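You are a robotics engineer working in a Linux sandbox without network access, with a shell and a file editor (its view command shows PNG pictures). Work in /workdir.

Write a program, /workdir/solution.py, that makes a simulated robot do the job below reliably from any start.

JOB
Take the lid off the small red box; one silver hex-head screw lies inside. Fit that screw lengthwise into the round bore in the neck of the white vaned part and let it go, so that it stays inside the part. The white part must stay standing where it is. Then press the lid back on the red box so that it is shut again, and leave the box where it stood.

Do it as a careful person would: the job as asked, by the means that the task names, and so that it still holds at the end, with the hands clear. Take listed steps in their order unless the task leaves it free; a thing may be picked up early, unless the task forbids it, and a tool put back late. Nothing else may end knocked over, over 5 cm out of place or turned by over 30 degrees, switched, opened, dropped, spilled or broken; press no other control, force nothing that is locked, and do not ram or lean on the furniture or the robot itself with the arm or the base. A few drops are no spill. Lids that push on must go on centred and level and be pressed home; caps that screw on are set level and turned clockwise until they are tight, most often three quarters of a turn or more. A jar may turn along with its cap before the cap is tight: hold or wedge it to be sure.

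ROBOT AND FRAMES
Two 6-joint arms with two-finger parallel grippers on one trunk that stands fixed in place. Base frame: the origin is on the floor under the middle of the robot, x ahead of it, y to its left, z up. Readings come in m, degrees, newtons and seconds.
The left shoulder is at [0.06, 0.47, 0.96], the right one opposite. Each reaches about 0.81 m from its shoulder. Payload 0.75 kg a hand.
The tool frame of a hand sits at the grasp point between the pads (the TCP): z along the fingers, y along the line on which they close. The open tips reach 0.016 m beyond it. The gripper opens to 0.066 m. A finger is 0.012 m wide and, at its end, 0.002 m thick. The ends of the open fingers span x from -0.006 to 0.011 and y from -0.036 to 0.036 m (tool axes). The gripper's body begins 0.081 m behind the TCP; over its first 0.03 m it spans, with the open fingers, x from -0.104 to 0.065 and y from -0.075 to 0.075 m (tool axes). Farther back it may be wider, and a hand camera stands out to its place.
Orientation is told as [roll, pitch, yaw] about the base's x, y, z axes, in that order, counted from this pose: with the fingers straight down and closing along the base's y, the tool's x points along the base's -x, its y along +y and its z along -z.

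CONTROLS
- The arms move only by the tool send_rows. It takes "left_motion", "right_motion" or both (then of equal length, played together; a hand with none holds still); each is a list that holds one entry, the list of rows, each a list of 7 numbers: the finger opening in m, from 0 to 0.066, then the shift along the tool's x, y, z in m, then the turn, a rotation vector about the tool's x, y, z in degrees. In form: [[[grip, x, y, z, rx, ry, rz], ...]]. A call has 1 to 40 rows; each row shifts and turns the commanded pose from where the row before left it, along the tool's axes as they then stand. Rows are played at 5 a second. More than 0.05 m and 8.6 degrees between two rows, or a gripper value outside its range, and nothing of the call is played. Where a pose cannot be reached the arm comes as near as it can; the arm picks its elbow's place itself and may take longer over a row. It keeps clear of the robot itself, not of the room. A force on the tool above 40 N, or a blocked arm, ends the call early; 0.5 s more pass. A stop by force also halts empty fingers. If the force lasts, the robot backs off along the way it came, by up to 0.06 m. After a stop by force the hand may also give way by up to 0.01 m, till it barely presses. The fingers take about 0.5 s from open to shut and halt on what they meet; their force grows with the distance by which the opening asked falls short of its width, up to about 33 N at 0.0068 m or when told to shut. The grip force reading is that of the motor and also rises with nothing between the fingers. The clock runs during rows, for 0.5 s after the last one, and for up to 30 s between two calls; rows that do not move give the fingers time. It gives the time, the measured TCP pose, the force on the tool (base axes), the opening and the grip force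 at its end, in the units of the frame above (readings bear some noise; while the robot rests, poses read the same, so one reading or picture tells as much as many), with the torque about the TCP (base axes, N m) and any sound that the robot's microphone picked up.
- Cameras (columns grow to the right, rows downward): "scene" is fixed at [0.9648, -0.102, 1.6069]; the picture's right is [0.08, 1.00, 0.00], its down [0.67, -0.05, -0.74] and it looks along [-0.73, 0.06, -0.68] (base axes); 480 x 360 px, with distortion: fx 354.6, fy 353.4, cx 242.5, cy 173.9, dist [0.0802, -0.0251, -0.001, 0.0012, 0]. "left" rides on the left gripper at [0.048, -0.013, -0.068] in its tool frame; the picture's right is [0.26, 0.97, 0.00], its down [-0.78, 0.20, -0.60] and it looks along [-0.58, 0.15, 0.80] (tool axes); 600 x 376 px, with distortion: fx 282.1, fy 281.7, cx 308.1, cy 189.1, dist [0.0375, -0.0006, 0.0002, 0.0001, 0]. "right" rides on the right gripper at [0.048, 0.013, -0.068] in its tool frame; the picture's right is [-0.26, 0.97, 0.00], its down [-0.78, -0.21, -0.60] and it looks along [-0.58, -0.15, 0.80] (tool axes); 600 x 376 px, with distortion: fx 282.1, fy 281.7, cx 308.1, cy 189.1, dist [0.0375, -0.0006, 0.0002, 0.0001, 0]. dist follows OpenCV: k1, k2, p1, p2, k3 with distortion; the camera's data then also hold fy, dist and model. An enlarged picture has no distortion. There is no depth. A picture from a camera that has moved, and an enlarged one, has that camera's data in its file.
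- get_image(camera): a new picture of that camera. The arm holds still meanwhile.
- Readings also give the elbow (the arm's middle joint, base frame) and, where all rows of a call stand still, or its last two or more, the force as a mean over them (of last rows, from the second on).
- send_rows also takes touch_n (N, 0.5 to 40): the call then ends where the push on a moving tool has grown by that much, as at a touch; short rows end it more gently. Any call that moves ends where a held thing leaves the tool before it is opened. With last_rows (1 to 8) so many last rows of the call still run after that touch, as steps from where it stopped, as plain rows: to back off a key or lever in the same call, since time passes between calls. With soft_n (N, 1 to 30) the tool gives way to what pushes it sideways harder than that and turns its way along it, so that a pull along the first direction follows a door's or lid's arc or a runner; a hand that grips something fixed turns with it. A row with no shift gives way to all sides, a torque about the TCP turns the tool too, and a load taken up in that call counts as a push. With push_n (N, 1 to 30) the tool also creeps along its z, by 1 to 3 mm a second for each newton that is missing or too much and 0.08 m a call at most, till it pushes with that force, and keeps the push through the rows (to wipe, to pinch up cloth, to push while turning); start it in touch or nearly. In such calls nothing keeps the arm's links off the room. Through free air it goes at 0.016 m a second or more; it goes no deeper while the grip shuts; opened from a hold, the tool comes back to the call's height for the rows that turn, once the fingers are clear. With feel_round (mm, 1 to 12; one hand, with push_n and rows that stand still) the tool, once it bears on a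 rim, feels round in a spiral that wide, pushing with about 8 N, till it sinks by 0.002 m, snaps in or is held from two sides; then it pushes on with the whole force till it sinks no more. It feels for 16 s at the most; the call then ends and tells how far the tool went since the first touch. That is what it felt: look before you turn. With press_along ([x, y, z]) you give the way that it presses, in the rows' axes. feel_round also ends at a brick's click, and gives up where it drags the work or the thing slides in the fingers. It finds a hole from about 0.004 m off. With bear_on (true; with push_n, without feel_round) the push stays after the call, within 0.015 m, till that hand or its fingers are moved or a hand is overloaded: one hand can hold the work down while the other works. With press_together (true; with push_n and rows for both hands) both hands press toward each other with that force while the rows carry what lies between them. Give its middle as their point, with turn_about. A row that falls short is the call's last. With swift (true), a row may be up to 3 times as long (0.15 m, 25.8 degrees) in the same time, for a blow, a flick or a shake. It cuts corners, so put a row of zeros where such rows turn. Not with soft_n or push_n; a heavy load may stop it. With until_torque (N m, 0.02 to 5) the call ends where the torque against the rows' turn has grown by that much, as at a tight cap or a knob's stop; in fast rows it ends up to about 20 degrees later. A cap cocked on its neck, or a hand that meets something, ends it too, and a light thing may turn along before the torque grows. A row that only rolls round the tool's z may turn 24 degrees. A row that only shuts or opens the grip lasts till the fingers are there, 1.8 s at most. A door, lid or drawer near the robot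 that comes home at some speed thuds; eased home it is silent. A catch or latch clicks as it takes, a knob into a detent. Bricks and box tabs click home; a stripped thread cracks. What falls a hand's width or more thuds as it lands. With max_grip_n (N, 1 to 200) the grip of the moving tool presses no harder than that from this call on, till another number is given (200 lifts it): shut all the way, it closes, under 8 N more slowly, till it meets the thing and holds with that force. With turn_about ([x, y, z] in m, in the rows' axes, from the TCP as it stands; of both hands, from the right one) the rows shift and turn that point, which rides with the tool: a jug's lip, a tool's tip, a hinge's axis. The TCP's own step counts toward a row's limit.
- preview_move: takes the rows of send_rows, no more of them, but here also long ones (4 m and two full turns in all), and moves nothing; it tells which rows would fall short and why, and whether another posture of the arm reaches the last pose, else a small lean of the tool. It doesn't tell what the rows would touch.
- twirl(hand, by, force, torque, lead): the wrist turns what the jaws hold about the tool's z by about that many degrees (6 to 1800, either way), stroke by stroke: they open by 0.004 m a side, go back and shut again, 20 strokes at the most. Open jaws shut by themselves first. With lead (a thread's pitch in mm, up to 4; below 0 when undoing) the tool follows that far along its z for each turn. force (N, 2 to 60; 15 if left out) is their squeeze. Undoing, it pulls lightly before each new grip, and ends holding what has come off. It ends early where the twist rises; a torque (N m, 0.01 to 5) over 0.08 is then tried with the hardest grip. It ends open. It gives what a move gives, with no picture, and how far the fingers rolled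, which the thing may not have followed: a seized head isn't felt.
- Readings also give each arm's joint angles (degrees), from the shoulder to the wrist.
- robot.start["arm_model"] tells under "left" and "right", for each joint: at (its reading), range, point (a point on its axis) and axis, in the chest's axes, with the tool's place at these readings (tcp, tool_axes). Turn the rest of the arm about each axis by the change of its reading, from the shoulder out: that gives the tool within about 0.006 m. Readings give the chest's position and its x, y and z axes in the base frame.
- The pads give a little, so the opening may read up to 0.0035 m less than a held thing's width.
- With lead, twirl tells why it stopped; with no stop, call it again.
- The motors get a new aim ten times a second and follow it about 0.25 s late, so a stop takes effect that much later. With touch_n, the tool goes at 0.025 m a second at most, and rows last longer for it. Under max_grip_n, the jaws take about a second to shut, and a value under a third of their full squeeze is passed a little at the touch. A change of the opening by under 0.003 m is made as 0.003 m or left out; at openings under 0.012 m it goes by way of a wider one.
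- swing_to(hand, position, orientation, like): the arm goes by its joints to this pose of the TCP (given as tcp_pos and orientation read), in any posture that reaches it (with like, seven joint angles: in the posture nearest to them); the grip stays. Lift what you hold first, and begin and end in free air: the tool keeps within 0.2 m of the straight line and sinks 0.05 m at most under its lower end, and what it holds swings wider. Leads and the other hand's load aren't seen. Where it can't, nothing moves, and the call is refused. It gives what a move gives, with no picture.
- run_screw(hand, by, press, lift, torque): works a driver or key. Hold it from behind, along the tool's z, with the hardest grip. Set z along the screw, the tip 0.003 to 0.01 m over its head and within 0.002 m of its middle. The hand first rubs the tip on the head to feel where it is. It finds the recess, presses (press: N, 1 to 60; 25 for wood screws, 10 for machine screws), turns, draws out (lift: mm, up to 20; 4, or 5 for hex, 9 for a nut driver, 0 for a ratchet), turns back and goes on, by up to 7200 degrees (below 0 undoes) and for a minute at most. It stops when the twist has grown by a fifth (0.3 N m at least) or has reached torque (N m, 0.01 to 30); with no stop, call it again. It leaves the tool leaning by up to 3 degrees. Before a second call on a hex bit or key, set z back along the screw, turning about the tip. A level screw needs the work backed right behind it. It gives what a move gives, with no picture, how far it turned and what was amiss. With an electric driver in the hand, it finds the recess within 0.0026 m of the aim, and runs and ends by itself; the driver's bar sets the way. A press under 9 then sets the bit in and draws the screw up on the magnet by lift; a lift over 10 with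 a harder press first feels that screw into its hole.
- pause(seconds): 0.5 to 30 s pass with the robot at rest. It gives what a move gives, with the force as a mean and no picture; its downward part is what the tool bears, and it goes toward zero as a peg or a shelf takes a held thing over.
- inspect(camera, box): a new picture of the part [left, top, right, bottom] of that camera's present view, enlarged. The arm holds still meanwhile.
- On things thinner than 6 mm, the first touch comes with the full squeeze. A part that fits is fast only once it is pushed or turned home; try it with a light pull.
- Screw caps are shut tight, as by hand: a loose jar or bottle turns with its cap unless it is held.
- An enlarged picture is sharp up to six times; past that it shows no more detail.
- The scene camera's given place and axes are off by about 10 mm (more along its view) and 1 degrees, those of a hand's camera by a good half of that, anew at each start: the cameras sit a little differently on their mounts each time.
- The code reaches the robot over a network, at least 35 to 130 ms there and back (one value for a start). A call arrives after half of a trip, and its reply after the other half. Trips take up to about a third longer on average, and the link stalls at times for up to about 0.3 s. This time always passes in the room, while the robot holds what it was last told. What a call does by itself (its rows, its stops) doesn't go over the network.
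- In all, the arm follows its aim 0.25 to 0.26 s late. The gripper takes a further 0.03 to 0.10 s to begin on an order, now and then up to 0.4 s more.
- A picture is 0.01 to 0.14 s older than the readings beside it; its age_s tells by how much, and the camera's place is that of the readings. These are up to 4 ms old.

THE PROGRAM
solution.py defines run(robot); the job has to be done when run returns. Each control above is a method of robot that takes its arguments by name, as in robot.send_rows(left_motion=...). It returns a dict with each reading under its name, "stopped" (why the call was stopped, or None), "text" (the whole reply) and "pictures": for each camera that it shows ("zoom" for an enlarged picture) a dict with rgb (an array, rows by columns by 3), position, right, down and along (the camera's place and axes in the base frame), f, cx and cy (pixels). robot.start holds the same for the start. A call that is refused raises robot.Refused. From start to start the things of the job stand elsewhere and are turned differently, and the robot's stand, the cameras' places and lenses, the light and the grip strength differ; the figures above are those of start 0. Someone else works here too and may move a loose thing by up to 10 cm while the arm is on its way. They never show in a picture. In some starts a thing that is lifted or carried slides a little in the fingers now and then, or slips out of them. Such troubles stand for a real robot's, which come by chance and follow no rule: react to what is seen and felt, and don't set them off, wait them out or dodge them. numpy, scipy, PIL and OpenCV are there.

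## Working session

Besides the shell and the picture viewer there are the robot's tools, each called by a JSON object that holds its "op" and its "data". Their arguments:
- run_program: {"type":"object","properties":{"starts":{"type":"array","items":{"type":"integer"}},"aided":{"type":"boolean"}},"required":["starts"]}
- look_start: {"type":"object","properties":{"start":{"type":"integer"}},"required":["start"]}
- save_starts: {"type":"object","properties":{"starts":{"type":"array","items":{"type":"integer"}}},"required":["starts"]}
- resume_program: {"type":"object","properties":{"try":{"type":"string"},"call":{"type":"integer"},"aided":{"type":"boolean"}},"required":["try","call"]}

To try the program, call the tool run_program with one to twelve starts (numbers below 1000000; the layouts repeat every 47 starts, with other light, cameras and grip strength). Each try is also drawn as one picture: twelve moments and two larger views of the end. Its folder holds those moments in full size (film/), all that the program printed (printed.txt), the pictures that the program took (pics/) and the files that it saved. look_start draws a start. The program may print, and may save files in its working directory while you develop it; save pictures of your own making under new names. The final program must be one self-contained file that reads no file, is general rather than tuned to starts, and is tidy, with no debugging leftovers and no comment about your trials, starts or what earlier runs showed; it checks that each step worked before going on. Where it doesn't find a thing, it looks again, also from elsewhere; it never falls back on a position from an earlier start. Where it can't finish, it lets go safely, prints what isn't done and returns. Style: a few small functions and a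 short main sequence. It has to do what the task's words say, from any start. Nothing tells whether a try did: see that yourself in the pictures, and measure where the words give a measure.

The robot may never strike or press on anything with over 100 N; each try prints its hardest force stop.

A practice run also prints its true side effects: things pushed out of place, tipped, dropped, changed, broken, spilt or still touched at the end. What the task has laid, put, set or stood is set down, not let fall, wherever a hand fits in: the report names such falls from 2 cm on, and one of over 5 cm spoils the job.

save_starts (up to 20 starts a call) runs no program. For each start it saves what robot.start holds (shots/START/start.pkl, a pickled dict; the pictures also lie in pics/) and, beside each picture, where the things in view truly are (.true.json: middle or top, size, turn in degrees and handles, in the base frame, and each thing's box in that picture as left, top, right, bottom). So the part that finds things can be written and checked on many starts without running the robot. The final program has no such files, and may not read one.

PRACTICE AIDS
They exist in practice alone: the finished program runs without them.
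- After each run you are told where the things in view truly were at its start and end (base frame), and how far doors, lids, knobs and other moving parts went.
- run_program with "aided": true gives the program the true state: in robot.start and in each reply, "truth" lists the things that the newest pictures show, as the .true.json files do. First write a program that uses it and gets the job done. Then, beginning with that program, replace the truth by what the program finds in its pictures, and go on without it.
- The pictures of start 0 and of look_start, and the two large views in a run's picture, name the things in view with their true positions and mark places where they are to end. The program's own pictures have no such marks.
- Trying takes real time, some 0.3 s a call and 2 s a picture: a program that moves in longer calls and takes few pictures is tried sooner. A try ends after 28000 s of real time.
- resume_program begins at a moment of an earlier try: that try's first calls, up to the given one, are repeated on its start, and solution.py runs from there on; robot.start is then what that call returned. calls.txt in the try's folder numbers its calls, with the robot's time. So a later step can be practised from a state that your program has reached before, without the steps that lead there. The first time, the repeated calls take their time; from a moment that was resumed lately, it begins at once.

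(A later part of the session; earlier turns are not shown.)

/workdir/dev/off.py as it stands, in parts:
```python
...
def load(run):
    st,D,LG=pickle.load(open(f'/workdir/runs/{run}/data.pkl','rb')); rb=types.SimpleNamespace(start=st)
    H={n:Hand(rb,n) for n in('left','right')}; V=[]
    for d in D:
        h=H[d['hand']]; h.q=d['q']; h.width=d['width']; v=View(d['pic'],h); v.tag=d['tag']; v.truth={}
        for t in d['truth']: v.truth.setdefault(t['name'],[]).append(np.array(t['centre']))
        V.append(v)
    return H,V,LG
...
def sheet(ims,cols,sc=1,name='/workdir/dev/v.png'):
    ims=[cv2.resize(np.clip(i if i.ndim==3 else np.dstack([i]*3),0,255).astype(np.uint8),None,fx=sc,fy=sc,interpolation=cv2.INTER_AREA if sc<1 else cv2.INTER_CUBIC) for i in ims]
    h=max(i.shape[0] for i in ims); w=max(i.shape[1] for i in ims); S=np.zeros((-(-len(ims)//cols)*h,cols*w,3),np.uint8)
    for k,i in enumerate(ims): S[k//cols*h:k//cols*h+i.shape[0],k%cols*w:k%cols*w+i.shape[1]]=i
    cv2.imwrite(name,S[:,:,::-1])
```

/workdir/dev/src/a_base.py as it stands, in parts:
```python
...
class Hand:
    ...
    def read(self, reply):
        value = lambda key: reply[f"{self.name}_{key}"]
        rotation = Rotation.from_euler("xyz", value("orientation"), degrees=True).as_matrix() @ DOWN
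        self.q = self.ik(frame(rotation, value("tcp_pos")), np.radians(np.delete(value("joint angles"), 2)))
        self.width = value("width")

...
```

```bash
cd /workdir && cat dev/src/b_see.py dev/src/c_room.py dev/src/t_collect.py
```

```text
# ---------------------------------------------------------------- the red box and its lid

def slab(half_x, half_y, radius, heights):
    """The corners of an upright block with rounded vertical edges."""
    angles = np.linspace(0, np.pi / 2, 4)
    corner = np.c_[half_x + radius * (np.cos(angles) - 1), half_y + radius * (np.sin(angles) - 1)]
    return np.array([[sx * x, sy * y, z] for (x, y), sx, sy, z in product(corner, (1, -1), (1, -1), heights)])


OPEN_BOX = [np.vstack([slab(*BOX[:2], 0.006, (0.002, BOX[2])), slab(*BOX[:2] - 0.0012, 0.006, (0,))])]
LOOSE_LID = [slab(*LID[:2], 0.001, (0, LID[2])), slab(*HANDLE[:2], 0.002, (LID[2], HANDLE[2] - 0.0005))]
SHUT_BOX = OPEN_BOX + [part + BOX[2] * Z for part in LOOSE_LID]


def redness(view):
    """How red each pixel is once the colour cast is taken out, and the mask of the red ones."""
    rgb = cv2.GaussianBlur(view.rgb, (0, 0), 0.7)
    plain = rgb[(rgb.max(2) < 1.7 * rgb.min(2)) & (rgb[..., 1] > 25)]
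    if len(plain) > 500:
        rgb = rgb / np.median(plain / plain[:, 1:2], axis=0)
    red = rgb[..., 0] - rgb[..., 1]
    mask = (red > 0.36 * rgb[..., 0]) & (red > 14) & (rgb[..., 0] > 1.15 * rgb[..., 2])
    return red, cv2.morphologyEx(mask.astype(np.uint8), cv2.MORPH_OPEN, np.ones((3, 3), np.uint8))


def red_patches(view):
    """Each sizeable red patch: its middle, area, and those points of its outline that are true edges."""
    (red, mask), clear, patches = redness(view), view.clear(), []
    for contour in cv2.findContours(mask, cv2.RETR_EXTERNAL, cv2.CHAIN_APPROX_NONE)[0]:
        if cv2.contourArea(contour) < 400:
            continue
        hull, pixels = cv2.convexHull(contour), contour[:, 0].astype(float)
        normals = -normals_of(np.roll(pixels, -3, 0) - np.roll(pixels, 3, 0))
        probes = pixels[:, None] + normals[:, None] * np.arange(-3, 3.1, 0.25)[:, None]
        levels = sample(red, probes)
        inside = np.clip((levels - levels[:, -1:]) / (levels[:, :1] - levels[:, -1:] + 1e-6), 0, 1).mean(1)
        edge = pixels + normals * (6.25 * inside - 3.125)[:, None]
        dent = np.array([cv2.pointPolygonTest(hull, tuple(p), True) for p in pixels])
        good = (sample(clear, probes[:, -1], 0) > 0) & (dent < 0.04 * np.sqrt(cv2.contourArea(hull)))
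        if good.sum() > 30:
            patches.append((hull[:, 0].mean(0), cv2.contourArea(hull), edge[good][::1 + good.sum() // 150]))
    return patches


def outline_misses(view, camera, pixels, shape):
    """Signed distances in pixels from the silhouette of a shape, seen from a camera pose in its frame."""
    misses = []
    for part in shape:
        corners = view.project(part, camera)
        hull = corners[cv2.convexHull(corners.astype(np.float32), returnPoints=False)[:, 0]]
        normals = normals_of(np.roll(hull, -1, 0) - hull)
        misses.append((pixels @ normals.T - (hull * normals).sum(1)).max(1))
    return np.min(misses, 0)


def robust_fit(misses, x, spread, scales):
    first = x
    for scale in scales:
        x = least_squares(lambda y: np.r_[misses(y), scale * np.tanh((y - first) / spread / 3) * 3], x,
                          loss="cauchy", f_scale=scale, x_scale=spread, max_nfev=20).x
    return x


# ---------------------------------------------------------------- calibration

FINGER_EDGES = np.array([[[17.5, 22.35, -30], [7.98, 2.14, 17.19]], [[7.98, -0.07, 17.19], [-1.85, -0.07, 17.19]],
                         [[-1.85, -0.07, 17.19], [-22.52, 5.62, -40]]]) / 1000


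def calibrate_camera(hand, views):
    """Find how the camera really sits on the hand, from the silhouette of the open fingers."""
    view, grey = views[0], np.max([v.grey for v in views], 0)
    points, ahead = [], []
    for side, ((a, b), count) in product((1, -1), zip(FINGER_EDGES + Y * OPEN / 2, (20, 6, 20))):
        line = np.linspace(a, b, count + 2)[1:-1] * [1, side, 1]
        points += list(line)
        ahead += list(line - side * 0.01 * (b - a) * [1, side, 1])
    camera = lambda x: shifted(hand.mount, x[:3]) @ frame(cv2.Rodrigues(x[3:])[0])

    def contour(x):
        pixels = view.project(points, camera(x))
        return pixels, normals_of(view.project(ahead, camera(x)) - pixels)

    grid = np.array(list(product(np.arange(-0.018, 0.0181, 0.0015), repeat=3)))
    pixels, normals = view.project(points - grid[:, None], hand.mount), contour(np.zeros(6))[1]
    soft = cv2.GaussianBlur(np.log(grey + 10), (0, 0), 1.5)
    rise = np.clip(sample(soft, pixels + 2 * normals) - sample(soft, pixels - 2 * normals), -0.1, 0.4)
    x, share = fit_edges(grey, view.valid, contour, np.r_[grid[rise.mean(1).argmax()], 0, 0, 0], np.repeat([0.005, 0.006], 3))
    if share < 0.4:
        raise Trouble(f"the {hand.name} camera does not show its fingers")
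    hand.camera = camera(x)
    return x, share

# ---------------------------------------------------------------- keeping clear

def shell(low, high, gap=0.012):
    """Points over the faces of a block."""
    axes = [np.linspace(a, b, int((b - a) / gap) + 2) for a, b in zip(low, high)]
    points = np.array(list(product(*axes)))
    return points[(np.isclose(points, low) | np.isclose(points, high)).any(1)]


def finger_points(width, sides=(1, -1)):
    z, knots = np.arange(0.016, -0.076, -0.005), [-0.075, -0.047, -0.03, -0.01, 0.016]
    xs = [np.interp(z, knots, v) for v in ([-0.02, -0.03, -0.021, -0.012, -0.003], [0.02, 0.03, 0.021, 0.014, 0.008])]
    ys = [np.interp(z, knots, v) + width / 2 for v in ([0.007, 0.006, 0.004, 0.002, 0], [0.027, 0.027, 0.022, 0.013, 0.002])]
    return np.vstack([np.c_[x, side * y, z] for x, y, side in product(xs, ys, sides)])


GRIPPER = np.vstack([shell([-0.02, -0.075, -0.098], [0.02, 0.075, -0.075]),
                     shell([-0.105, -0.025, -0.137], [-0.058, 0.025, -0.093]),
                     shell([0.042, -0.03, -0.092], [0.065, 0.03, -0.062]),
                     shell([-0.038, -0.033, -0.23], [0.033, 0.033, -0.09], 0.018)])


def hand_points(pose, width):
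    return apply(pose, np.vstack([finger_points(width), GRIPPER]))


def outside(excess):
    """Signed distance from a solid, given how far each point lies beyond each of its faces."""
    return norm(np.maximum(excess, 0), axis=1) + np.minimum(excess.max(1), 0)


def from_block(points, pose, size):
    p = apply(inv(pose), points)
    return outside(np.c_[np.abs(p[:, :2]) - size[:2], p[:, 2] - size[2], -p[:, 2]]).min()


def from_parts(points, parts):
    """Clearance from the vaned parts, each a wide foot and a narrow neck."""
    return min([outside(np.c_[norm(points[:, :2] - xy, axis=1) - radius, points[:, 2] - top]).min()
                for xy in parts for radius, top in ((0.05, TABLE + 0.09), (NECK + 0.003, PART_TOP))], default=1)


def from_room(points):
    """Clearance from the bench, and from what hangs over its far side."""
    return min((points[:, 2] - TABLE).min(), np.max([0.52, 0.10, 1.08] - points, axis=1).min())


def view_pose(hand, rotation, target, length):
    """The pose from which the camera sees a target at this distance, just ahead of the fingertips."""
    ray = turn(Y, -20) @ Z
    return frame(rotation, target - rotation @ (hand.camera[:3, 3] * [1, 0, 1] + length * ray))

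import pickle
np.set_printoptions(precision=2,suppress=True,linewidth=200)
def run(robot):
    hands=[Hand(robot,n) for n in('left','right')]; D=[]; LG=[]
    def shot(h,tag):
        r=robot.get_image(camera=h.name); D.append(dict(hand=h.name,tag=tag,pic=r['pictures'][h.name],q=h.q,width=h.width,truth=r['truth'])); return r['truth']
    def swing(h,q):
        q0=h.q; h.swing(q); LG.append((h.name,q0,h.q,h.command))
    TH={}; homes={}
    for h in hands:
        G=frame(pointing(0,0),(.27,.36*h.side,1.12)); homes[h]=h.posture(G)
        r=robot.swing_to(hand=h.name,position=G[:3,3].tolist(),orientation=[0,0,0],like=np.insert(np.degrees(h.posture(G)),2,0).tolist()); q0=h.q; h.read(r); h.aim=G
    for h in hands:
        for y in(.06,.19,.32):
            swing(h,h.posture(frame(pointing(0,0),(.28,y*h.side,1.09))))
            for t in shot(h,'survey'): TH[t['name'],tuple(np.round(t['centre'],2))]=t
    parts=[np.array(t['centre'][:2]) for t in TH.values() if t['name'] in('calibration master','swirler casting')]
    c=np.array([t['centre'] for t in TH.values() if t['name']=='parts box'][-1])+[0,0,.01]
    for h in hands:
      for tag,Ls,n in(('high',(.22,.26,.3,.35,.4),4),('low',(.15,.18),2)):
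        gap=(lambda P:min(from_room(P),P[:,2].min()-PART_TOP)) if tag=='high' else (lambda P:min(from_room(P),from_parts(P,parts),from_block(P,standing(*c[:2]),[.045,.06,.065])))
        C=[]
        for az,lean,roll in product((-30,0,30),(0,20,40,55),(-50,0,50)):
          for L in Ls:
            G=view_pose(h,pointing(h.azimuth(c)+az,lean,roll),c,L)
            if not h.reaches(G) or gap(hand_points(G,OPEN))<.03: continue
            q=h.posture(G)
            if q is not None and abs(q[4])>.25: C.append((q,L)); break
        chosen=[]
        for i in range(min(n,len(C))):
            q,L=max(C,key=lambda q:min([norm((q[0]-p)*[2,2,2,1,1,.5]) for p in chosen],default=0)-q[1]*8); chosen.append(q)
        print(h.name,tag,len(C))
        for q in chosen:
            clear=lambda a,b:min(gap(hand_points(h.fk(x),OPEN)) for x in np.linspace(a,b,15))
            if clear(h.q,q)<.02: swing(h,homes[h])
            if clear(h.q,q)<.02: print('skip'); continue
            swing(h,q); t=shot(h,tag); c=np.array(([x['centre'] for x in t if x['name']=='parts box']+[c-[0,0,.01]])[0])+[0,0,.01]
      swing(h,homes[h])
    pickle.dump((dict(robot.start),D,LG),open('data.pkl','wb'))
```

```bash
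cd /workdir && cat dev/off.py dev/b2.py dev/mont.py dev/lay.py
```

```text
import pickle,glob,sys,types,time
import numpy as np
np.set_printoptions(precision=2,suppress=True,linewidth=200)
for f in sorted(glob.glob('/workdir/dev/src/[a-s]_*.py')): exec(compile(open(f).read(),f,'exec'))
def load(run):
    st,D,LG=pickle.load(open(f'/workdir/runs/{run}/data.pkl','rb')); rb=types.SimpleNamespace(start=st)
    H={n:Hand(rb,n) for n in('left','right')}; V=[]
    for d in D:
        h=H[d['hand']]; h.q=d['q']; h.width=d['width']; v=View(d['pic'],h); v.tag=d['tag']; v.truth={}
        for t in d['truth']: v.truth.setdefault(t['name'],[]).append(np.array(t['centre']))
        V.append(v)
    return H,V,LG
RUNS=[f'021_start{s}' for s in(0,1,3,5,10,17,21,27,33,42,43)]
def sheet(ims,cols,sc=1,name='/workdir/dev/v.png'):
    ims=[cv2.resize(np.clip(i if i.ndim==3 else np.dstack([i]*3),0,255).astype(np.uint8),None,fx=sc,fy=sc,interpolation=cv2.INTER_AREA if sc<1 else cv2.INTER_CUBIC) for i in ims]
    h=max(i.shape[0] for i in ims); w=max(i.shape[1] for i in ims); S=np.zeros((-(-len(ims)//cols)*h,cols*w,3),np.uint8)
    for k,i in enumerate(ims): S[k//cols*h:k//cols*h+i.shape[0],k%cols*w:k%cols*w+i.shape[1]]=i
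    cv2.imwrite(name,S[:,:,::-1])
exec(open('/workdir/dev/off.py').read())
def bundle(h,VV,box,free=True):
    obs=[]
    for v in VV:
        P=red_patches(v)
        if P:
            u=v.project(box+[0,0,.03]); p=min(P,key=lambda p:norm(p[0]-u))
            if norm(p[0]-u)<60: obs.append((v,p[2]))
    def f(x):
        B=inv(standing(x[6],x[7],x[8]))
        return np.concatenate([outline_misses(v,B@h.fk(v.q+x[:6])@h.camera,px,SHUT_BOX) for v,px in obs])
    x=robust_fit(f,np.r_[np.zeros(6),box[:2],0],np.r_[[.025]*6,[.03,.03,10] if free else [1e-4,1e-4,.05]],(20,5,2,.7))
    return x,f(x),obs
ims=[]
for run in RUNS:
    H,V,LG=load(run); box=[v.truth['parts box'][0] for v in V if 'parts box' in v.truth][-1]; box[2]=TABLE
    for n,h in H.items():
        VV=[v for v in V if v.hand is h]; t=time.time()
        x,sh=calibrate_camera(h,[v for v in VV if v.tag!='low']); x2,_=calibrate_camera(h,VV[:3]); x,sh=calibrate_camera(h,VV)
        print(run[9:],n,x[:3]*1e3,np.degrees(x[3:]),round(sh,2),'3 views diff',(x2-x)[:3]*1e3,round(time.time()-t,1),end=' ')
        t=time.time(); e,r,obs=bundle(h,[v for v in VV if v.tag!='low'],box); print('\n     err',np.degrees(e[:6]),'box',(e[6:8]-box[:2])*1e3,e[8].round(2),len(obs),'med',np.median(np.abs(r)).round(2),round(time.time()-t,1),end=' | ')
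        h.error=e[:6]
        for v in VV:
            if v.tag!='low': continue
            P=red_patches(v); px=max(P,key=lambda p:p[1])[2]
            f=lambda y:outline_misses(v,inv(standing(y[0],y[1],y[2],y[3])@frame(turn(X,y[4])@turn(Y,y[5])))@v.pose,px,SHUT_BOX)
            y0=np.r_[e[6:9],TABLE,0,0]; y=robust_fit(f,y0,np.array([.03,.03,10,.01,3,3]),(5,2,.7)); print((y-y0)*[1e3,1e3,1,1e3,1,1],np.median(np.abs(f(y))).round(2),end=' ')
        print()
import sys,glob,cv2,numpy as np
# usage: mont.py cols scale files...
cols=int(sys.argv[1]); sc=float(sys.argv[2]); fs=sys.argv[3:]
ims=[]
for f in fs:
    im=cv2.imread(f); c=np.zeros((376,600,3),np.uint8)
    k=min(600/im.shape[1],376/im.shape[0],1); im=cv2.resize(im,None,fx=k,fy=k,interpolation=cv2.INTER_AREA)
    c[:im.shape[0],:im.shape[1]]=im[:376,:600]
    cv2.putText(c,'/'.join(f.split('/')[-3:]).replace('pics/','')[:-4],(5,18),0,0.55,(0,255,255),1); ims.append(cv2.resize(c,None,fx=sc,fy=sc,interpolation=cv2.INTER_AREA if sc<1 else cv2.INTER_CUBIC))
while len(ims)%cols: ims.append(ims[0]*0)
cv2.imwrite('/workdir/dev/v.png',np.vstack([np.hstack(ims[i:i+cols]) for i in range(0,len(ims),cols)]))
import json,glob,numpy as np,pickle
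def things(s):
    out={}
    for f in glob.glob(f'/workdir/shots/{s}/pics/*.true.json'):
        for t in json.load(open(f))['things']: out[(t['name'],tuple(t['centre']))]=t
    return list(out.values())
if __name__=='__main__':
  rows=[]
  for s in range(47):
    th=things(s)+(things(s+47) if s+47<60 else [])
    g=lambda n:sorted({tuple(t['centre'][:2]) for t in th if t['name']==n})
    b=g('parts box'); w=g('calibration master'); c=[x for x in g('swirler casting') if x[0]<.72]
    d=lambda p,sg:round(float(np.hypot(p[0]-.06,p[1]-.47*sg)),2)
    rows.append((b[0][1] if b else 9,s,b,w,c,[(d(p[0],1),d(p[0],-1)) for p in (b,w) if p]))
  for r in sorted(rows): print(*r[1:])
```

```bash
cd /workdir && cat dev/lib1.py && cat dev/e15.py && python3 dev/lay.py
```

```text
import numpy as np, pickle, cv2
from scipy.spatial.transform import Rotation as Rot
np.set_printoptions(precision=4,suppress=True,linewidth=200)
LOG=[]
R0=np.diag([-1.,1,-1]); J=[0,1,3,4,5,6]; inv=np.linalg.inv
def rpy(r,p,y): return Rot.from_euler('xyz',[r,p,y],degrees=True).as_matrix()@R0
def T(R=np.eye(3),p=(0,0,0)):
    M=np.eye(4); M[:3,:3]=R; M[:3,3]=p; return M
def rv(v): return Rot.from_rotvec(v).as_matrix()
def sh(M,d): return T(M[:3,:3],M[:3,3]+d)
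UP=np.radians([.17,.6,.55,.3,.35,.25]); DN=np.radians([-.15,-1.6,-.62,-.3,-.38,-.25])
class Arm:
    def __init__(s,robot,name,off):
        s.robot,s.name=robot,name; st=robot.start
        m=pickle.load(open('/workdir/shots/1/start.pkl','rb'))['arm_model'][name] if 'arm_model' not in st else st['arm_model'][name]; o=np.array(st['chest position'])
        s.q0=np.radians(np.array(m['at'])[J]); s.pt=np.array(m['point'])[J]+o; s.ax=np.array(m['axis'])[J]; s.ax/=np.linalg.norm(s.ax,axis=1)[:,None]
        s.T0=T(Rot.from_matrix(np.array(m['tool_axes']).T).as_matrix(),np.array(m['tcp'])+o)
        s.off=np.radians(off); s.read(st); s.qc=s.q.copy(); s.grip=s.width
    def fk(s,q,jac=False):
        M=np.eye(4); P=[];A=[]
        for i in range(6):
            P.append(M[:3,:3]@s.pt[i]+M[:3,3]); A.append(M[:3,:3]@s.ax[i]); Ri=rv(s.ax[i]*(q[i]-s.q0[i])); M=M@T(Ri,s.pt[i]-Ri@s.pt[i])
        M=M@s.T0
        return (M,np.vstack([np.cross(A,M[:3,3]-np.array(P)).T,np.array(A).T])) if jac else M
    def ik(s,G,q):
        q=q.copy()
        for _ in range(60):
            M,Jm=s.fk(q,True); e=np.r_[G[:3,3]-M[:3,3],Rot.from_matrix(G[:3,:3]@M[:3,:3].T).as_rotvec()]
            if np.abs(e).max()<1e-6: break
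            d=np.linalg.solve(Jm.T@Jm+1e-5*np.eye(6),Jm.T@e); q+=d*min(1,0.3/np.abs(d).max())
        return q
    def read(s,r):
        n=s.name; s.last=r; s.width=r[n+'_width']; s.f=np.array(r[n+'_contact_force'])
        s.q=s.ik(T(rpy(*r[n+'_orientation']),r[n+'_tcp_pos']),np.radians(np.array(r[n+'_joint angles'])[J]))
    @property
    def pose(s): return s.fk(s.q+s.off)
    def rows_for(s,qs):
        rows=[]; M=s.fk(s.qc)
        for q in qs:
            N=s.fk(q); D=inv(M)@N; rows.append([float(x) for x in [s.grip,*D[:3,3],*Rot.from_matrix(D[:3,:3]).as_rotvec(degrees=True)]]); M=N
        s.qc=qs[-1].copy(); return rows
    def play(s,qs,**k):
        r=s.robot.send_rows(**{s.name+'_motion':[s.rows_for(qs)]},**k); s.read(r); r['arm']=s.name; r['qc']=s.qc.copy(); r['q']=s.q.copy(); r['J']=s.fk(s.q,True)[1]; LOG.append(r)
        if r['stopped']: print('STOP',r['stopped']); s.qc=s.q.copy()
    def line(s,G,step=0.03,turn=6,A=None):
        A=s.pose if A is None else A; w=Rot.from_matrix(A[:3,:3].T@G[:3,:3]).as_rotvec(); d=G[:3,3]-A[:3,3]
        n=int(max(1,np.ceil(np.linalg.norm(d)/step),np.ceil(np.degrees(np.linalg.norm(w))/turn)))
        q=s.q.copy(); lag=s.qc-s.q; qs=[]
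        for i in range(1,n+1):
            qn=s.ik(T(A[:3,:3]@rv(w*i/n),A[:3,3]+d*i/n),q+s.off)-s.off; dq=qn-q
            k=np.clip(np.abs(dq)/np.radians(.04),0,1); lag=lag+k*(np.where(dq>0,UP,DN)-lag); q=qn; qs.append(q+lag)
        s.goal=q; return qs
    def go(s,G,grip=None,step=0.03,fix=0,tol=0.0006,**k):
        if grip is not None: s.grip=grip
        s.play(s.line(G,step),**k)
        for _ in range(fix):
            e=s.goal-s.q; _,Jm=s.fk(s.q,True); v=Jm@e
            if np.linalg.norm(v[:3])<tol and np.linalg.norm(v[3:])<0.006: break
            lag=s.qc-s.q; edge=np.where(e>0,np.maximum(lag,UP*.8),np.minimum(lag,DN*.8))
            s.play([np.where(np.abs(e)>np.radians(.03),s.goal+edge,s.qc)])
        M=s.pose; s.err=np.r_[(M[:3,3]-G[:3,3])*1e3,Rot.from_matrix(M[:3,:3]@G[:3,:3].T).as_rotvec(degrees=True)]
    def solve(s,G):
        best=None
        for q4 in (-.5,.3,1.2):
            for q5 in (-2,0,2):
                az=np.arctan2(*(G[:2,3]-s.pt[1,:2])[::-1])*s.ax[0,2]
                q=s.ik(G,np.array([az,.4,1.4,0,q4,q5])); q[3:]=(q[3:]+np.pi)%(2*np.pi)-np.pi
                if np.abs(s.fk(q)-G).max()<1e-4 and q[2]>.05 and (best is None or abs(q[3])<abs(best[3])): best=q
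        return best-s.off
    def swing(s,G,grip=None):
        if grip is not None: s.grip=grip
        g=s.solve(G); print('  swing',np.degrees(g).round()); g=g+np.where(g>s.q,UP,DN); a=s.qc.copy(); n=int(np.ceil(np.degrees(np.abs(g-a).sum())/7.))+1
        qs=[a+(g-a)*i/n for i in range(1,n+1)]
        for i in range(0,n,40): s.play(qs[i:i+40])
        print('  got  ',s.last[s.name+'_joint angles'])
    def relax(s): s.play([s.q+(UP+DN)/2])
    def nudge(s,d,n=1,**k):
        M=s.fk(s.qc); s.play([s.ik(sh(M,np.array(d)*i/n),s.qc) for i in range(1,n+1)],**k)
    def jaws(s,g,**k): s.grip=g; s.play([s.qc],**k)
    def say(s,tag):
        r=s.last;n=s.name; x=' / '.join(l for l in r['text'].split('\n') if not l.startswith(('left_','right_','chest','time_s','left joints','right joints')))[:200]
        print(tag,n[0],r['time_s'],'p',np.round(s.pose[:3,3]*1e3,1),'o',np.round(Rot.from_matrix(s.pose[:3,:3]@R0).as_euler('xyz',degrees=True),1),'err',np.round(getattr(s,'err',0),1),'f',s.f,'w',s.width,r[n+'_grip_force'],x); s.err=0
    def pic(s):
        r=s.robot.get_image(camera=s.name); LOG.append(r); return r
def truth(r,name): return [x for x in r['truth'] if x['name']==name]
def where(robot,cam='scene'):
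    r=robot.get_image(camera=cam); LOG.append(r)
    print('   TRUE',*[(x['name'][6:],x['centre'],x['yaw'],x['tilt']) for x in r['truth'] if x['name'] in('parts box','parts box lid','boxed bolt')])
    return r
def dump(): pickle.dump(LOG,open('log.pkl','wb'))
def tip_pose(R,p): return T(R,np.array(p)-R@[.003,0,.016])
KP=np.degrees([2.9,4.3,4.5,1.05,.95,1.0])
def bias(arm,F,M=(0,0,0),at=None):
    P,Jm=arm.fk(arm.q+arm.off,True); F=np.array(F,float); M=np.array(M,float)
    if at is not None: M=M+np.cross(np.array(at)-P[:3,3],F)
    tau=Jm.T@np.r_[F,M]; k=np.clip(tau/KP/np.radians(.3),-1,1)
    return tau/KP+(UP+DN)/2+k*(UP-DN)/2
def both(a,qa,b,qb,**k):
    r=a.robot.send_rows(**{a.name+'_motion':[a.rows_for(qa)],b.name+'_motion':[b.rows_for(qb)]},**k); a.read(r); b.read(r); LOG.append(r)
    if r['stopped']: print('STOP',r['stopped']); a.qc=a.q.copy(); b.qc=b.q.copy()
def ramp(q0,q1,n): return [q0+(q1-q0)*i/n for i in range(1,n+1)]
def heard(r): return [l[7:] for l in r['text'].split('\n') if 'heard' in l]
def tru(robot,cam,show=True):
    r=robot.get_image(camera=cam); d={x['name']:x for x in r['truth']}
    f=lambda n:(np.round(np.array(d[n]['centre'])*1e3).astype(int).tolist(),d[n]['yaw'],d[n]['tilt']) if n in d else None
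    if show: print('      box',f('parts box'),'lid',f('parts box lid'),f('boxed bolt') or '')
    return d
def brief(tag,*arms): print(tag,*[(a.name[0],np.round(a.pose[:3,3]*1e3,1).tolist(),np.round(Rot.from_matrix(a.pose[:3,:3]@R0).as_euler('xyz',degrees=True),1).tolist() if a is arms[0] else '',a.f.tolist(),a.last[a.name+'_wrist_torque']) for a in arms],heard(arms[0].last))
FR=KP*(UP-DN)/2
def cur(a):
    d={x['name']:x for x in a.last['truth']}
    return d['parts box'],d['parts box lid']
def cs(a): return ' '.join(str((np.round(np.array(x['centre'])*1e3).astype(int).tolist(),int(x['yaw']),x['tilt'])) for x in cur(a))
def pj(arm,C):
    P,Jm=arm.fk(arm.q+arm.off,True); return Jm[:3]+np.cross(Jm[3:].T,C-P[:3,3]).T
def tipof(b): return (b.pose@[.003,0,.016,1])[:3]
def fest(a,b):
    C=tipof(b); A=np.vstack([-pj(a,C).T/FR[:,None],pj(b,C).T/FR[:,None]])
    y=np.concatenate([KP*(x.qc-x.q-(UP+DN)/2)/FR for x in (a,b)])
    F=np.linalg.lstsq(A,y,rcond=None)[0]; return F,y-A@F
def reset(robot,a,c,Ra,popped):
    a.relax()
    if popped:
        a.go(sh(a.pose,[0,0,.008]),step=.01); bx,ld=cur(a)
        e=np.array(bx['centre'])-ld['centre']+[0,0,.033]; dy=np.radians(bx['yaw']-ld['yaw'])
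        P=a.pose; a.go(T(rv([0,0,dy])@P[:3,:3],P[:3,3]+e+[0,0,.002]),fix=2); q=a.q.copy()
        for F in (4,8,12,16,22):
            a.play([q+bias(a,[0,0,-F])]*2)
            if heard(a.last): break
        print('resnap',F,heard(a.last),cs(a)); a.relax()
    bx,ld=cur(a); P=a.pose
    a.go(T(rv([0,0,np.radians(-90-ld['yaw'])])@P[:3,:3],P[:3,3]+np.r_[(c-ld['centre'])[:2],.835-ld['centre'][2]]),fix=1)
    a.jaws(.066); bx,ld=cur(a)
    a.go(tip_pose(rv([0,0,np.radians(90+ld['yaw'])])@Ra,np.array(ld['centre'])+[0,0,-.005]),fix=2); a.relax(); a.jaws(0); print('reset',a.width,cs(a))
def run(robot):
    a=Arm(robot,'right',[.68,.68,-.32,-2.25,0,0]); b=Arm(robot,'left',[1.16,-.15,.66,-2.29,-1.24,-.37])
    c=np.array([.38,-.11,.78]); Ra=rpy(0,0,0)
    G=tip_pose(Ra,c+[0,0,.050])
    a.go(sh(G,[0,0,.04]),grip=.066,fix=1)
    a.go(G,step=.01,fix=2); a.relax(); a.jaws(0); a.say('shut')
    Rb=rpy(0,-62,-70)@rv([0,0,np.radians(35)]); first=True
    for name,h,steps in (('down',.031,[(5,0),(10,0),(14,0),(14,2),(14,4),(14,6),(14,8),(15,10)]),('up',.025,[(5,0),(10,0),(14,0),(14,-2),(14,-4),(14,-6),(14,-8)]),('down',.031,[(5,0),(10,0),(10,2),(10,4),(10,6),(10,8)]),('down',.031,[(6,2),(12,4),(16,6),(18,8),(20,10)])):
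        bx,ld=cur(a); C=np.array(bx['centre'])+[0,.055,h-.0225]; H=tip_pose(Rb,C+[0,.004,0])
        if first: b.swing(sh(H,[-.01,.03,.06]),grip=0); first=False
        b.go(sh(H,[0,.012,0]),fix=1); b.go(H,step=.005); a.relax(); b.relax(); a.read(b.last); print('---',name,cs(a))
        qa,qb=a.q.copy(),b.q.copy(); F=np.zeros(3); stop=False
        for N,V in steps:
            for k in range(2):
                d=np.array([0,-N,-V])-F; C=tipof(b)
                both(a,[a.qc-pj(a,C).T@d/KP],b,[b.qc+pj(b,C).T@d/KP]); F,res=fest(a,b)
                print((N,V),F.round(1),np.abs(res).max().round(1),'tip',((tipof(b)-cur(a)[0]['centre'])*1e3).round(1),a.f,b.f,cs(a),heard(a.last))
                stop='pop' in a.last['text'] or a.last['stopped'] or cur(a)[0]['tilt']>6 or tipof(b)[2]<cur(a)[0]['centre'][2]-.006
                if stop: break
            if stop: break
        p='pop' in a.last['text']
        both(a,[a.q.copy()],b,[b.q.copy()]); b.go(sh(H,[0,.02,0]))
        reset(robot,a,c,Ra,p)
3 [(0.48, -0.289)] [(0.512, 0.006)] [(0.66, -0.185)] [(0.87, 0.46), (0.65, 0.66)]
7 [(0.43, -0.253)] [(0.48, -0.02)] [(0.61, -0.185)] [(0.81, 0.43), (0.65, 0.62)]
25 [(0.38, -0.237)] [(0.409, -0.034)] [(0.56, -0.135)] [(0.78, 0.4), (0.61, 0.56)]
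33 [(0.43, -0.234)] [(0.375, -0.003)] [] [(0.8, 0.44), (0.57, 0.56)]
42 [(0.43, -0.223)] [(0.438, -0.062)] [] [(0.79, 0.44), (0.65, 0.56)]
45 [(0.43, -0.22)] [(0.398, 0.034)] [] [(0.78, 0.45), (0.55, 0.61)]
22 [(0.43, -0.214)] [(0.481, 0.093)] [(0.61, -0.135)] [(0.78, 0.45), (0.57, 0.7)]
43 [(0.43, -0.172)] [(0.403, -0.046)] [(0.62, 0.005)] [(0.74, 0.48), (0.62, 0.55)]
19 [(0.43, -0.167)] [(0.476, 0.05)] [] [(0.74, 0.48), (0.59, 0.67)]
12 [(0.48, -0.15)] [(0.442, 0.026)] [] [(0.75, 0.53), (0.59, 0.63)]
34 [(0.43, -0.141)] [(0.469, 0.104)] [(0.61, -0.135), (0.62, 0.005)] [(0.71, 0.5), (0.55, 0.7)]
13 [(0.43, -0.134)] [(0.496, 0.136)] [(0.61, -0.135), (0.62, 0.005)] [(0.71, 0.5), (0.55, 0.75)]
35 [(0.43, -0.133)] [(0.513, 0.076)] [(0.61, -0.185)] [(0.71, 0.5), (0.6, 0.71)]
39 [(0.38, -0.125)] [(0.325, 0.11)] [(0.56, -0.135), (0.57, 0.005)] [(0.68, 0.47), (0.45, 0.64)]
26 [(0.43, -0.123)] [(0.461, 0.049)] [(0.61, -0.085), (0.62, 0.055)] [(0.7, 0.51), (0.58, 0.66)]
1 [(0.38, -0.11)] [(0.433, 0.131)] [(0.56, -0.135), (0.57, 0.005)] [(0.66, 0.48), (0.5, 0.71)]
36 [(0.48, -0.106)] [(0.467, 0.152)] [] [(0.71, 0.56), (0.52, 0.74)]
11 [(0.43, -0.105)] [(0.378, 0.124)] [(0.61, -0.135)] [(0.68, 0.52), (0.47, 0.67)]
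44 [(0.38, -0.102)] [(0.385, 0.061)] [(0.56, -0.085), (0.57, 0.055)] [(0.66, 0.49), (0.52, 0.62)]
8 [(0.42, -0.1)] [(0.499, 0.147)] [] [(0.67, 0.52), (0.55, 0.76)]
46 [(0.414, -0.1)] [(0.422, 0.069)] [(0.56, -0.185), (0.57, -0.045)] [(0.67, 0.51), (0.54, 0.65)]
9 [(0.48, -0.099)] [(0.503, 0.1)] [] [(0.71, 0.56), (0.58, 0.72)]
20 [(0.38, -0.098)] [(0.377, 0.101)] [(0.56, -0.135), (0.57, 0.005)] [(0.65, 0.49), (0.49, 0.65)]
30 [(0.43, -0.097)] [(0.475, 0.125)] [] [(0.68, 0.53), (0.54, 0.73)]
15 [(0.43, -0.094)] [(0.446, 0.051)] [(0.62, 0.055)] [(0.67, 0.53), (0.57, 0.65)]
17 [(0.43, -0.092)] [(0.332, 0.146)] [(0.61, -0.085), (0.62, 0.055)] [(0.67, 0.53), (0.42, 0.67)]
32 [(0.38, -0.087)] [(0.333, 0.167)] [(0.56, -0.085), (0.57, 0.055)] [(0.64, 0.5), (0.41, 0.69)]
37 [(0.43, -0.082)] [(0.446, 0.108)] [(0.62, 0.055)] [(0.66, 0.54), (0.53, 0.7)]
40 [(0.48, -0.065)] [(0.404, 0.184)] [] [(0.68, 0.58), (0.45, 0.74)]
4 [(0.43, -0.064)] [(0.486, 0.24)] [(0.61, -0.085), (0.62, 0.055)] [(0.65, 0.55), (0.48, 0.83)]
16 [(0.43, -0.062)] [(0.537, 0.125)] [(0.61, -0.185), (0.62, -0.045)] [(0.65, 0.55), (0.59, 0.76)]
21 [(0.41, -0.05)] [(0.477, 0.222)] [(0.56, -0.135), (0.57, 0.005)] [(0.63, 0.55), (0.49, 0.81)]
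23 [(0.448, -0.05)] [(0.475, 0.225)] [] [(0.65, 0.57), (0.48, 0.81)]
27 [(0.545, -0.05)] [(0.43, 0.162)] [] [(0.71, 0.64), (0.48, 0.73)]
29 [(0.431, -0.05)] [(0.519, 0.121)] [] [(0.64, 0.56), (0.58, 0.75)]
6 [(0.43, -0.024)] [(0.465, 0.121)] [(0.62, -0.095)] [(0.62, 0.58), (0.53, 0.72)]
14 [(0.43, -0.016)] [(0.494, 0.152)] [(0.61, -0.185), (0.62, -0.045)] [(0.61, 0.59), (0.54, 0.76)]
24 [(0.43, -0.004)] [(0.42, 0.24)] [(0.61, -0.135), (0.62, 0.005)] [(0.6, 0.6), (0.43, 0.8)]
10 [(0.372, 0.0)] [(0.457, 0.15)] [(0.61, -0.085), (0.62, 0.055)] [(0.56, 0.56), (0.51, 0.74)]
31 [(0.48, 0.027)] [(0.46, 0.187)] [] [(0.61, 0.65), (0.49, 0.77)]
28 [(0.43, 0.035)] [(0.49, 0.269)] [(0.61, -0.135), (0.62, 0.005)] [(0.57, 0.63), (0.47, 0.85)]
41 [(0.43, 0.052)] [(0.353, 0.188)] [] [(0.56, 0.64), (0.41, 0.72)]
18 [(0.43, 0.057)] [(0.422, 0.201)] [(0.61, -0.185), (0.62, -0.045)] [(0.55, 0.64), (0.45, 0.76)]
0 [(0.43, 0.073)] [(0.367, 0.327)] [(0.61, -0.085), (0.62, 0.055)] [(0.54, 0.66), (0.34, 0.85)]
38 [(0.38, 0.081)] [(0.435, 0.383)] [] [(0.5, 0.64), (0.38, 0.93)]
2 [(0.43, 0.11)] [(0.466, 0.252)] [] [(0.52, 0.69), (0.46, 0.83)]
5 [(0.43, 0.116)] [(0.376, 0.307)] [] [(0.51, 0.69), (0.36, 0.84)]
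```

```bash
cd /workdir && python3 dev/mont.py 2 1 runs/015_start1/pics/030_right.png runs/015_start1/pics/032_left.png runs/015_start1/pics/035_left.png runs/015_start1/pics/036_zoom.png; ls runs/015_start1/pics | grep png; cat dev/e11.py
```

```text
000_left.png
000_right.png
000_scene.png
014_zoom.png
016_left.png
018_left.png
020_left.png
024_left.png
028_right.png
030_right.png
032_left.png
035_left.png
036_zoom.png
037_scene.png
038_zoom.png
def run(robot):
    a=Arm(robot,'right',[.68,.68,-.32,-2.25,0,0]); b=Arm(robot,'left',[1.16,-.15,.66,-2.29,-1.24,-.37])
    c=np.array([.38,-.11,.78]); Ra=rpy(0,0,0)
    Rb=rpy(0,-62,-60)@rv([0,0,np.radians(35)]); C=c+[0,.055,.036]; H=tip_pose(Rb,C)
    b.swing(sh(H,[-.01,.03,.06]),grip=0); b.go(sh(H,[0,.02,0]))
    G=tip_pose(Ra,c+[-.002,0,.048])
    a.go(sh(G,[0,0,.04]),grip=.066,fix=1)
    a.go(G,step=.01,fix=2); a.relax(); a.jaws(0); a.say('shut'); robot.inspect(camera='right',box=[180,60,440,223])
    b.go(H,step=.005); b.say('at'); where(robot,'left')
    qa,qb=a.q.copy(),b.q.copy()
    for N,V in ((6,0),(10,0),(14,0),(14,3),(14,6),(14,9),(14,12),(17,14),(20,17)):
        both(a,ramp(a.qc,qa+bias(a,[0,N,V],at=C),2),b,ramp(b.qc,qb+bias(b,[0,-N,-V],at=C),2)); print(N,V); a.say('  '); b.say('  '); where(robot,'left')
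        if 'pop' in a.last['text']: break
    else: return
    both(a,ramp(a.qc,qa,2),b,ramp(b.qc,qb,2)); where(robot,'left')
    a.go(sh(a.pose,[0,0,.03]),step=.01); b.go(sh(b.pose,[-.02,.04,.03])); where(robot,'left')
    b.swing(T(rpy(0,0,-60),[.3,.08,1.03]),grip=.066)
    a.go(sh(a.pose,[0,-.05,.03])); a.pic();  a.go(sh(a.pose,[-.02,-.08,.03])); a.pic()
    b.go(T(rpy(0,-15,-65),c+[-.02,.04,.2])); r=b.pic(); print(truth(r,'boxed bolt'))
    b.go(T(rpy(0,-5,-65),c+[-.02,.04,.13])); r=b.pic(); print(truth(r,'boxed bolt'))
    robot.inspect(camera='left',box=[150,0,450,188]); where(robot); robot.inspect(camera='scene',box=[100,230,220,320])
    dump()
```

View /workdir/dev/v.png

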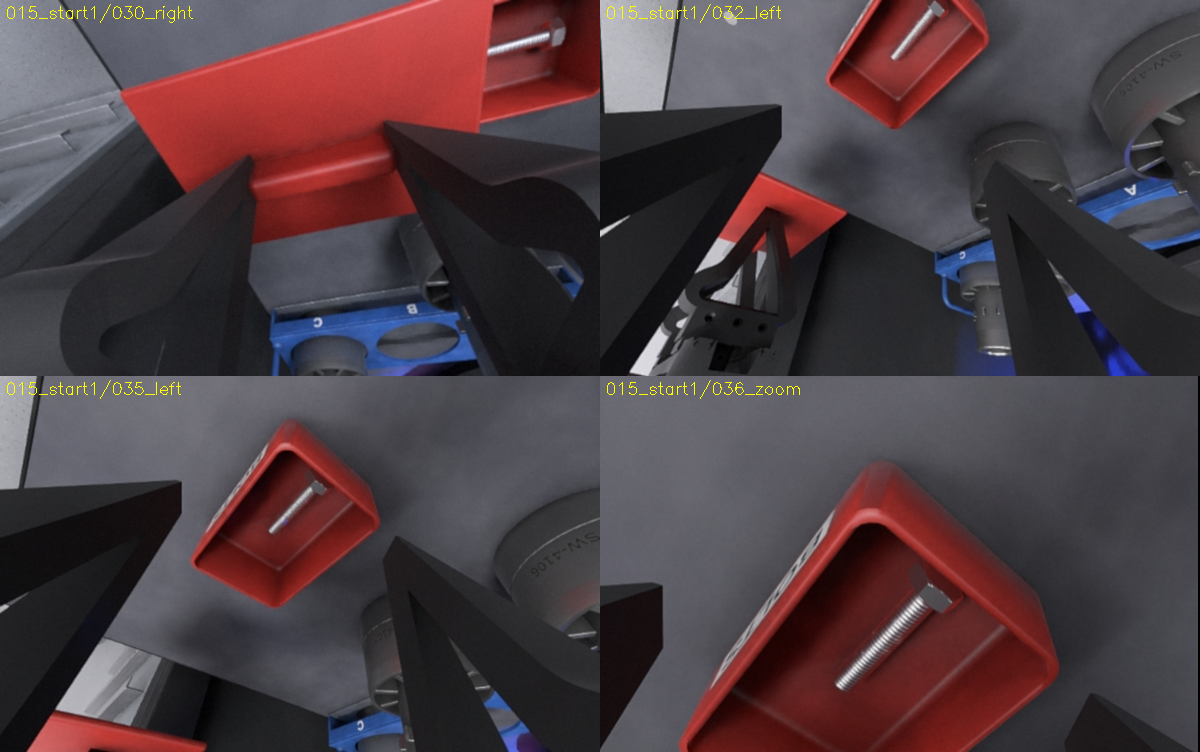

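```bash
cd /workdir && cat > dev/b3.py <<'EOF'
exec(open('/workdir/dev/off.py').read())
ims=[]
for run in sys.argv[1:]:
    H,V,LG=load('021_start'+run)
    ims+=[v.rgb for v in V if v.tag=='survey']
sheet(ims,3,.8)
EOF
python3 dev/b3.py 0 3
```

```text
(no output)
```

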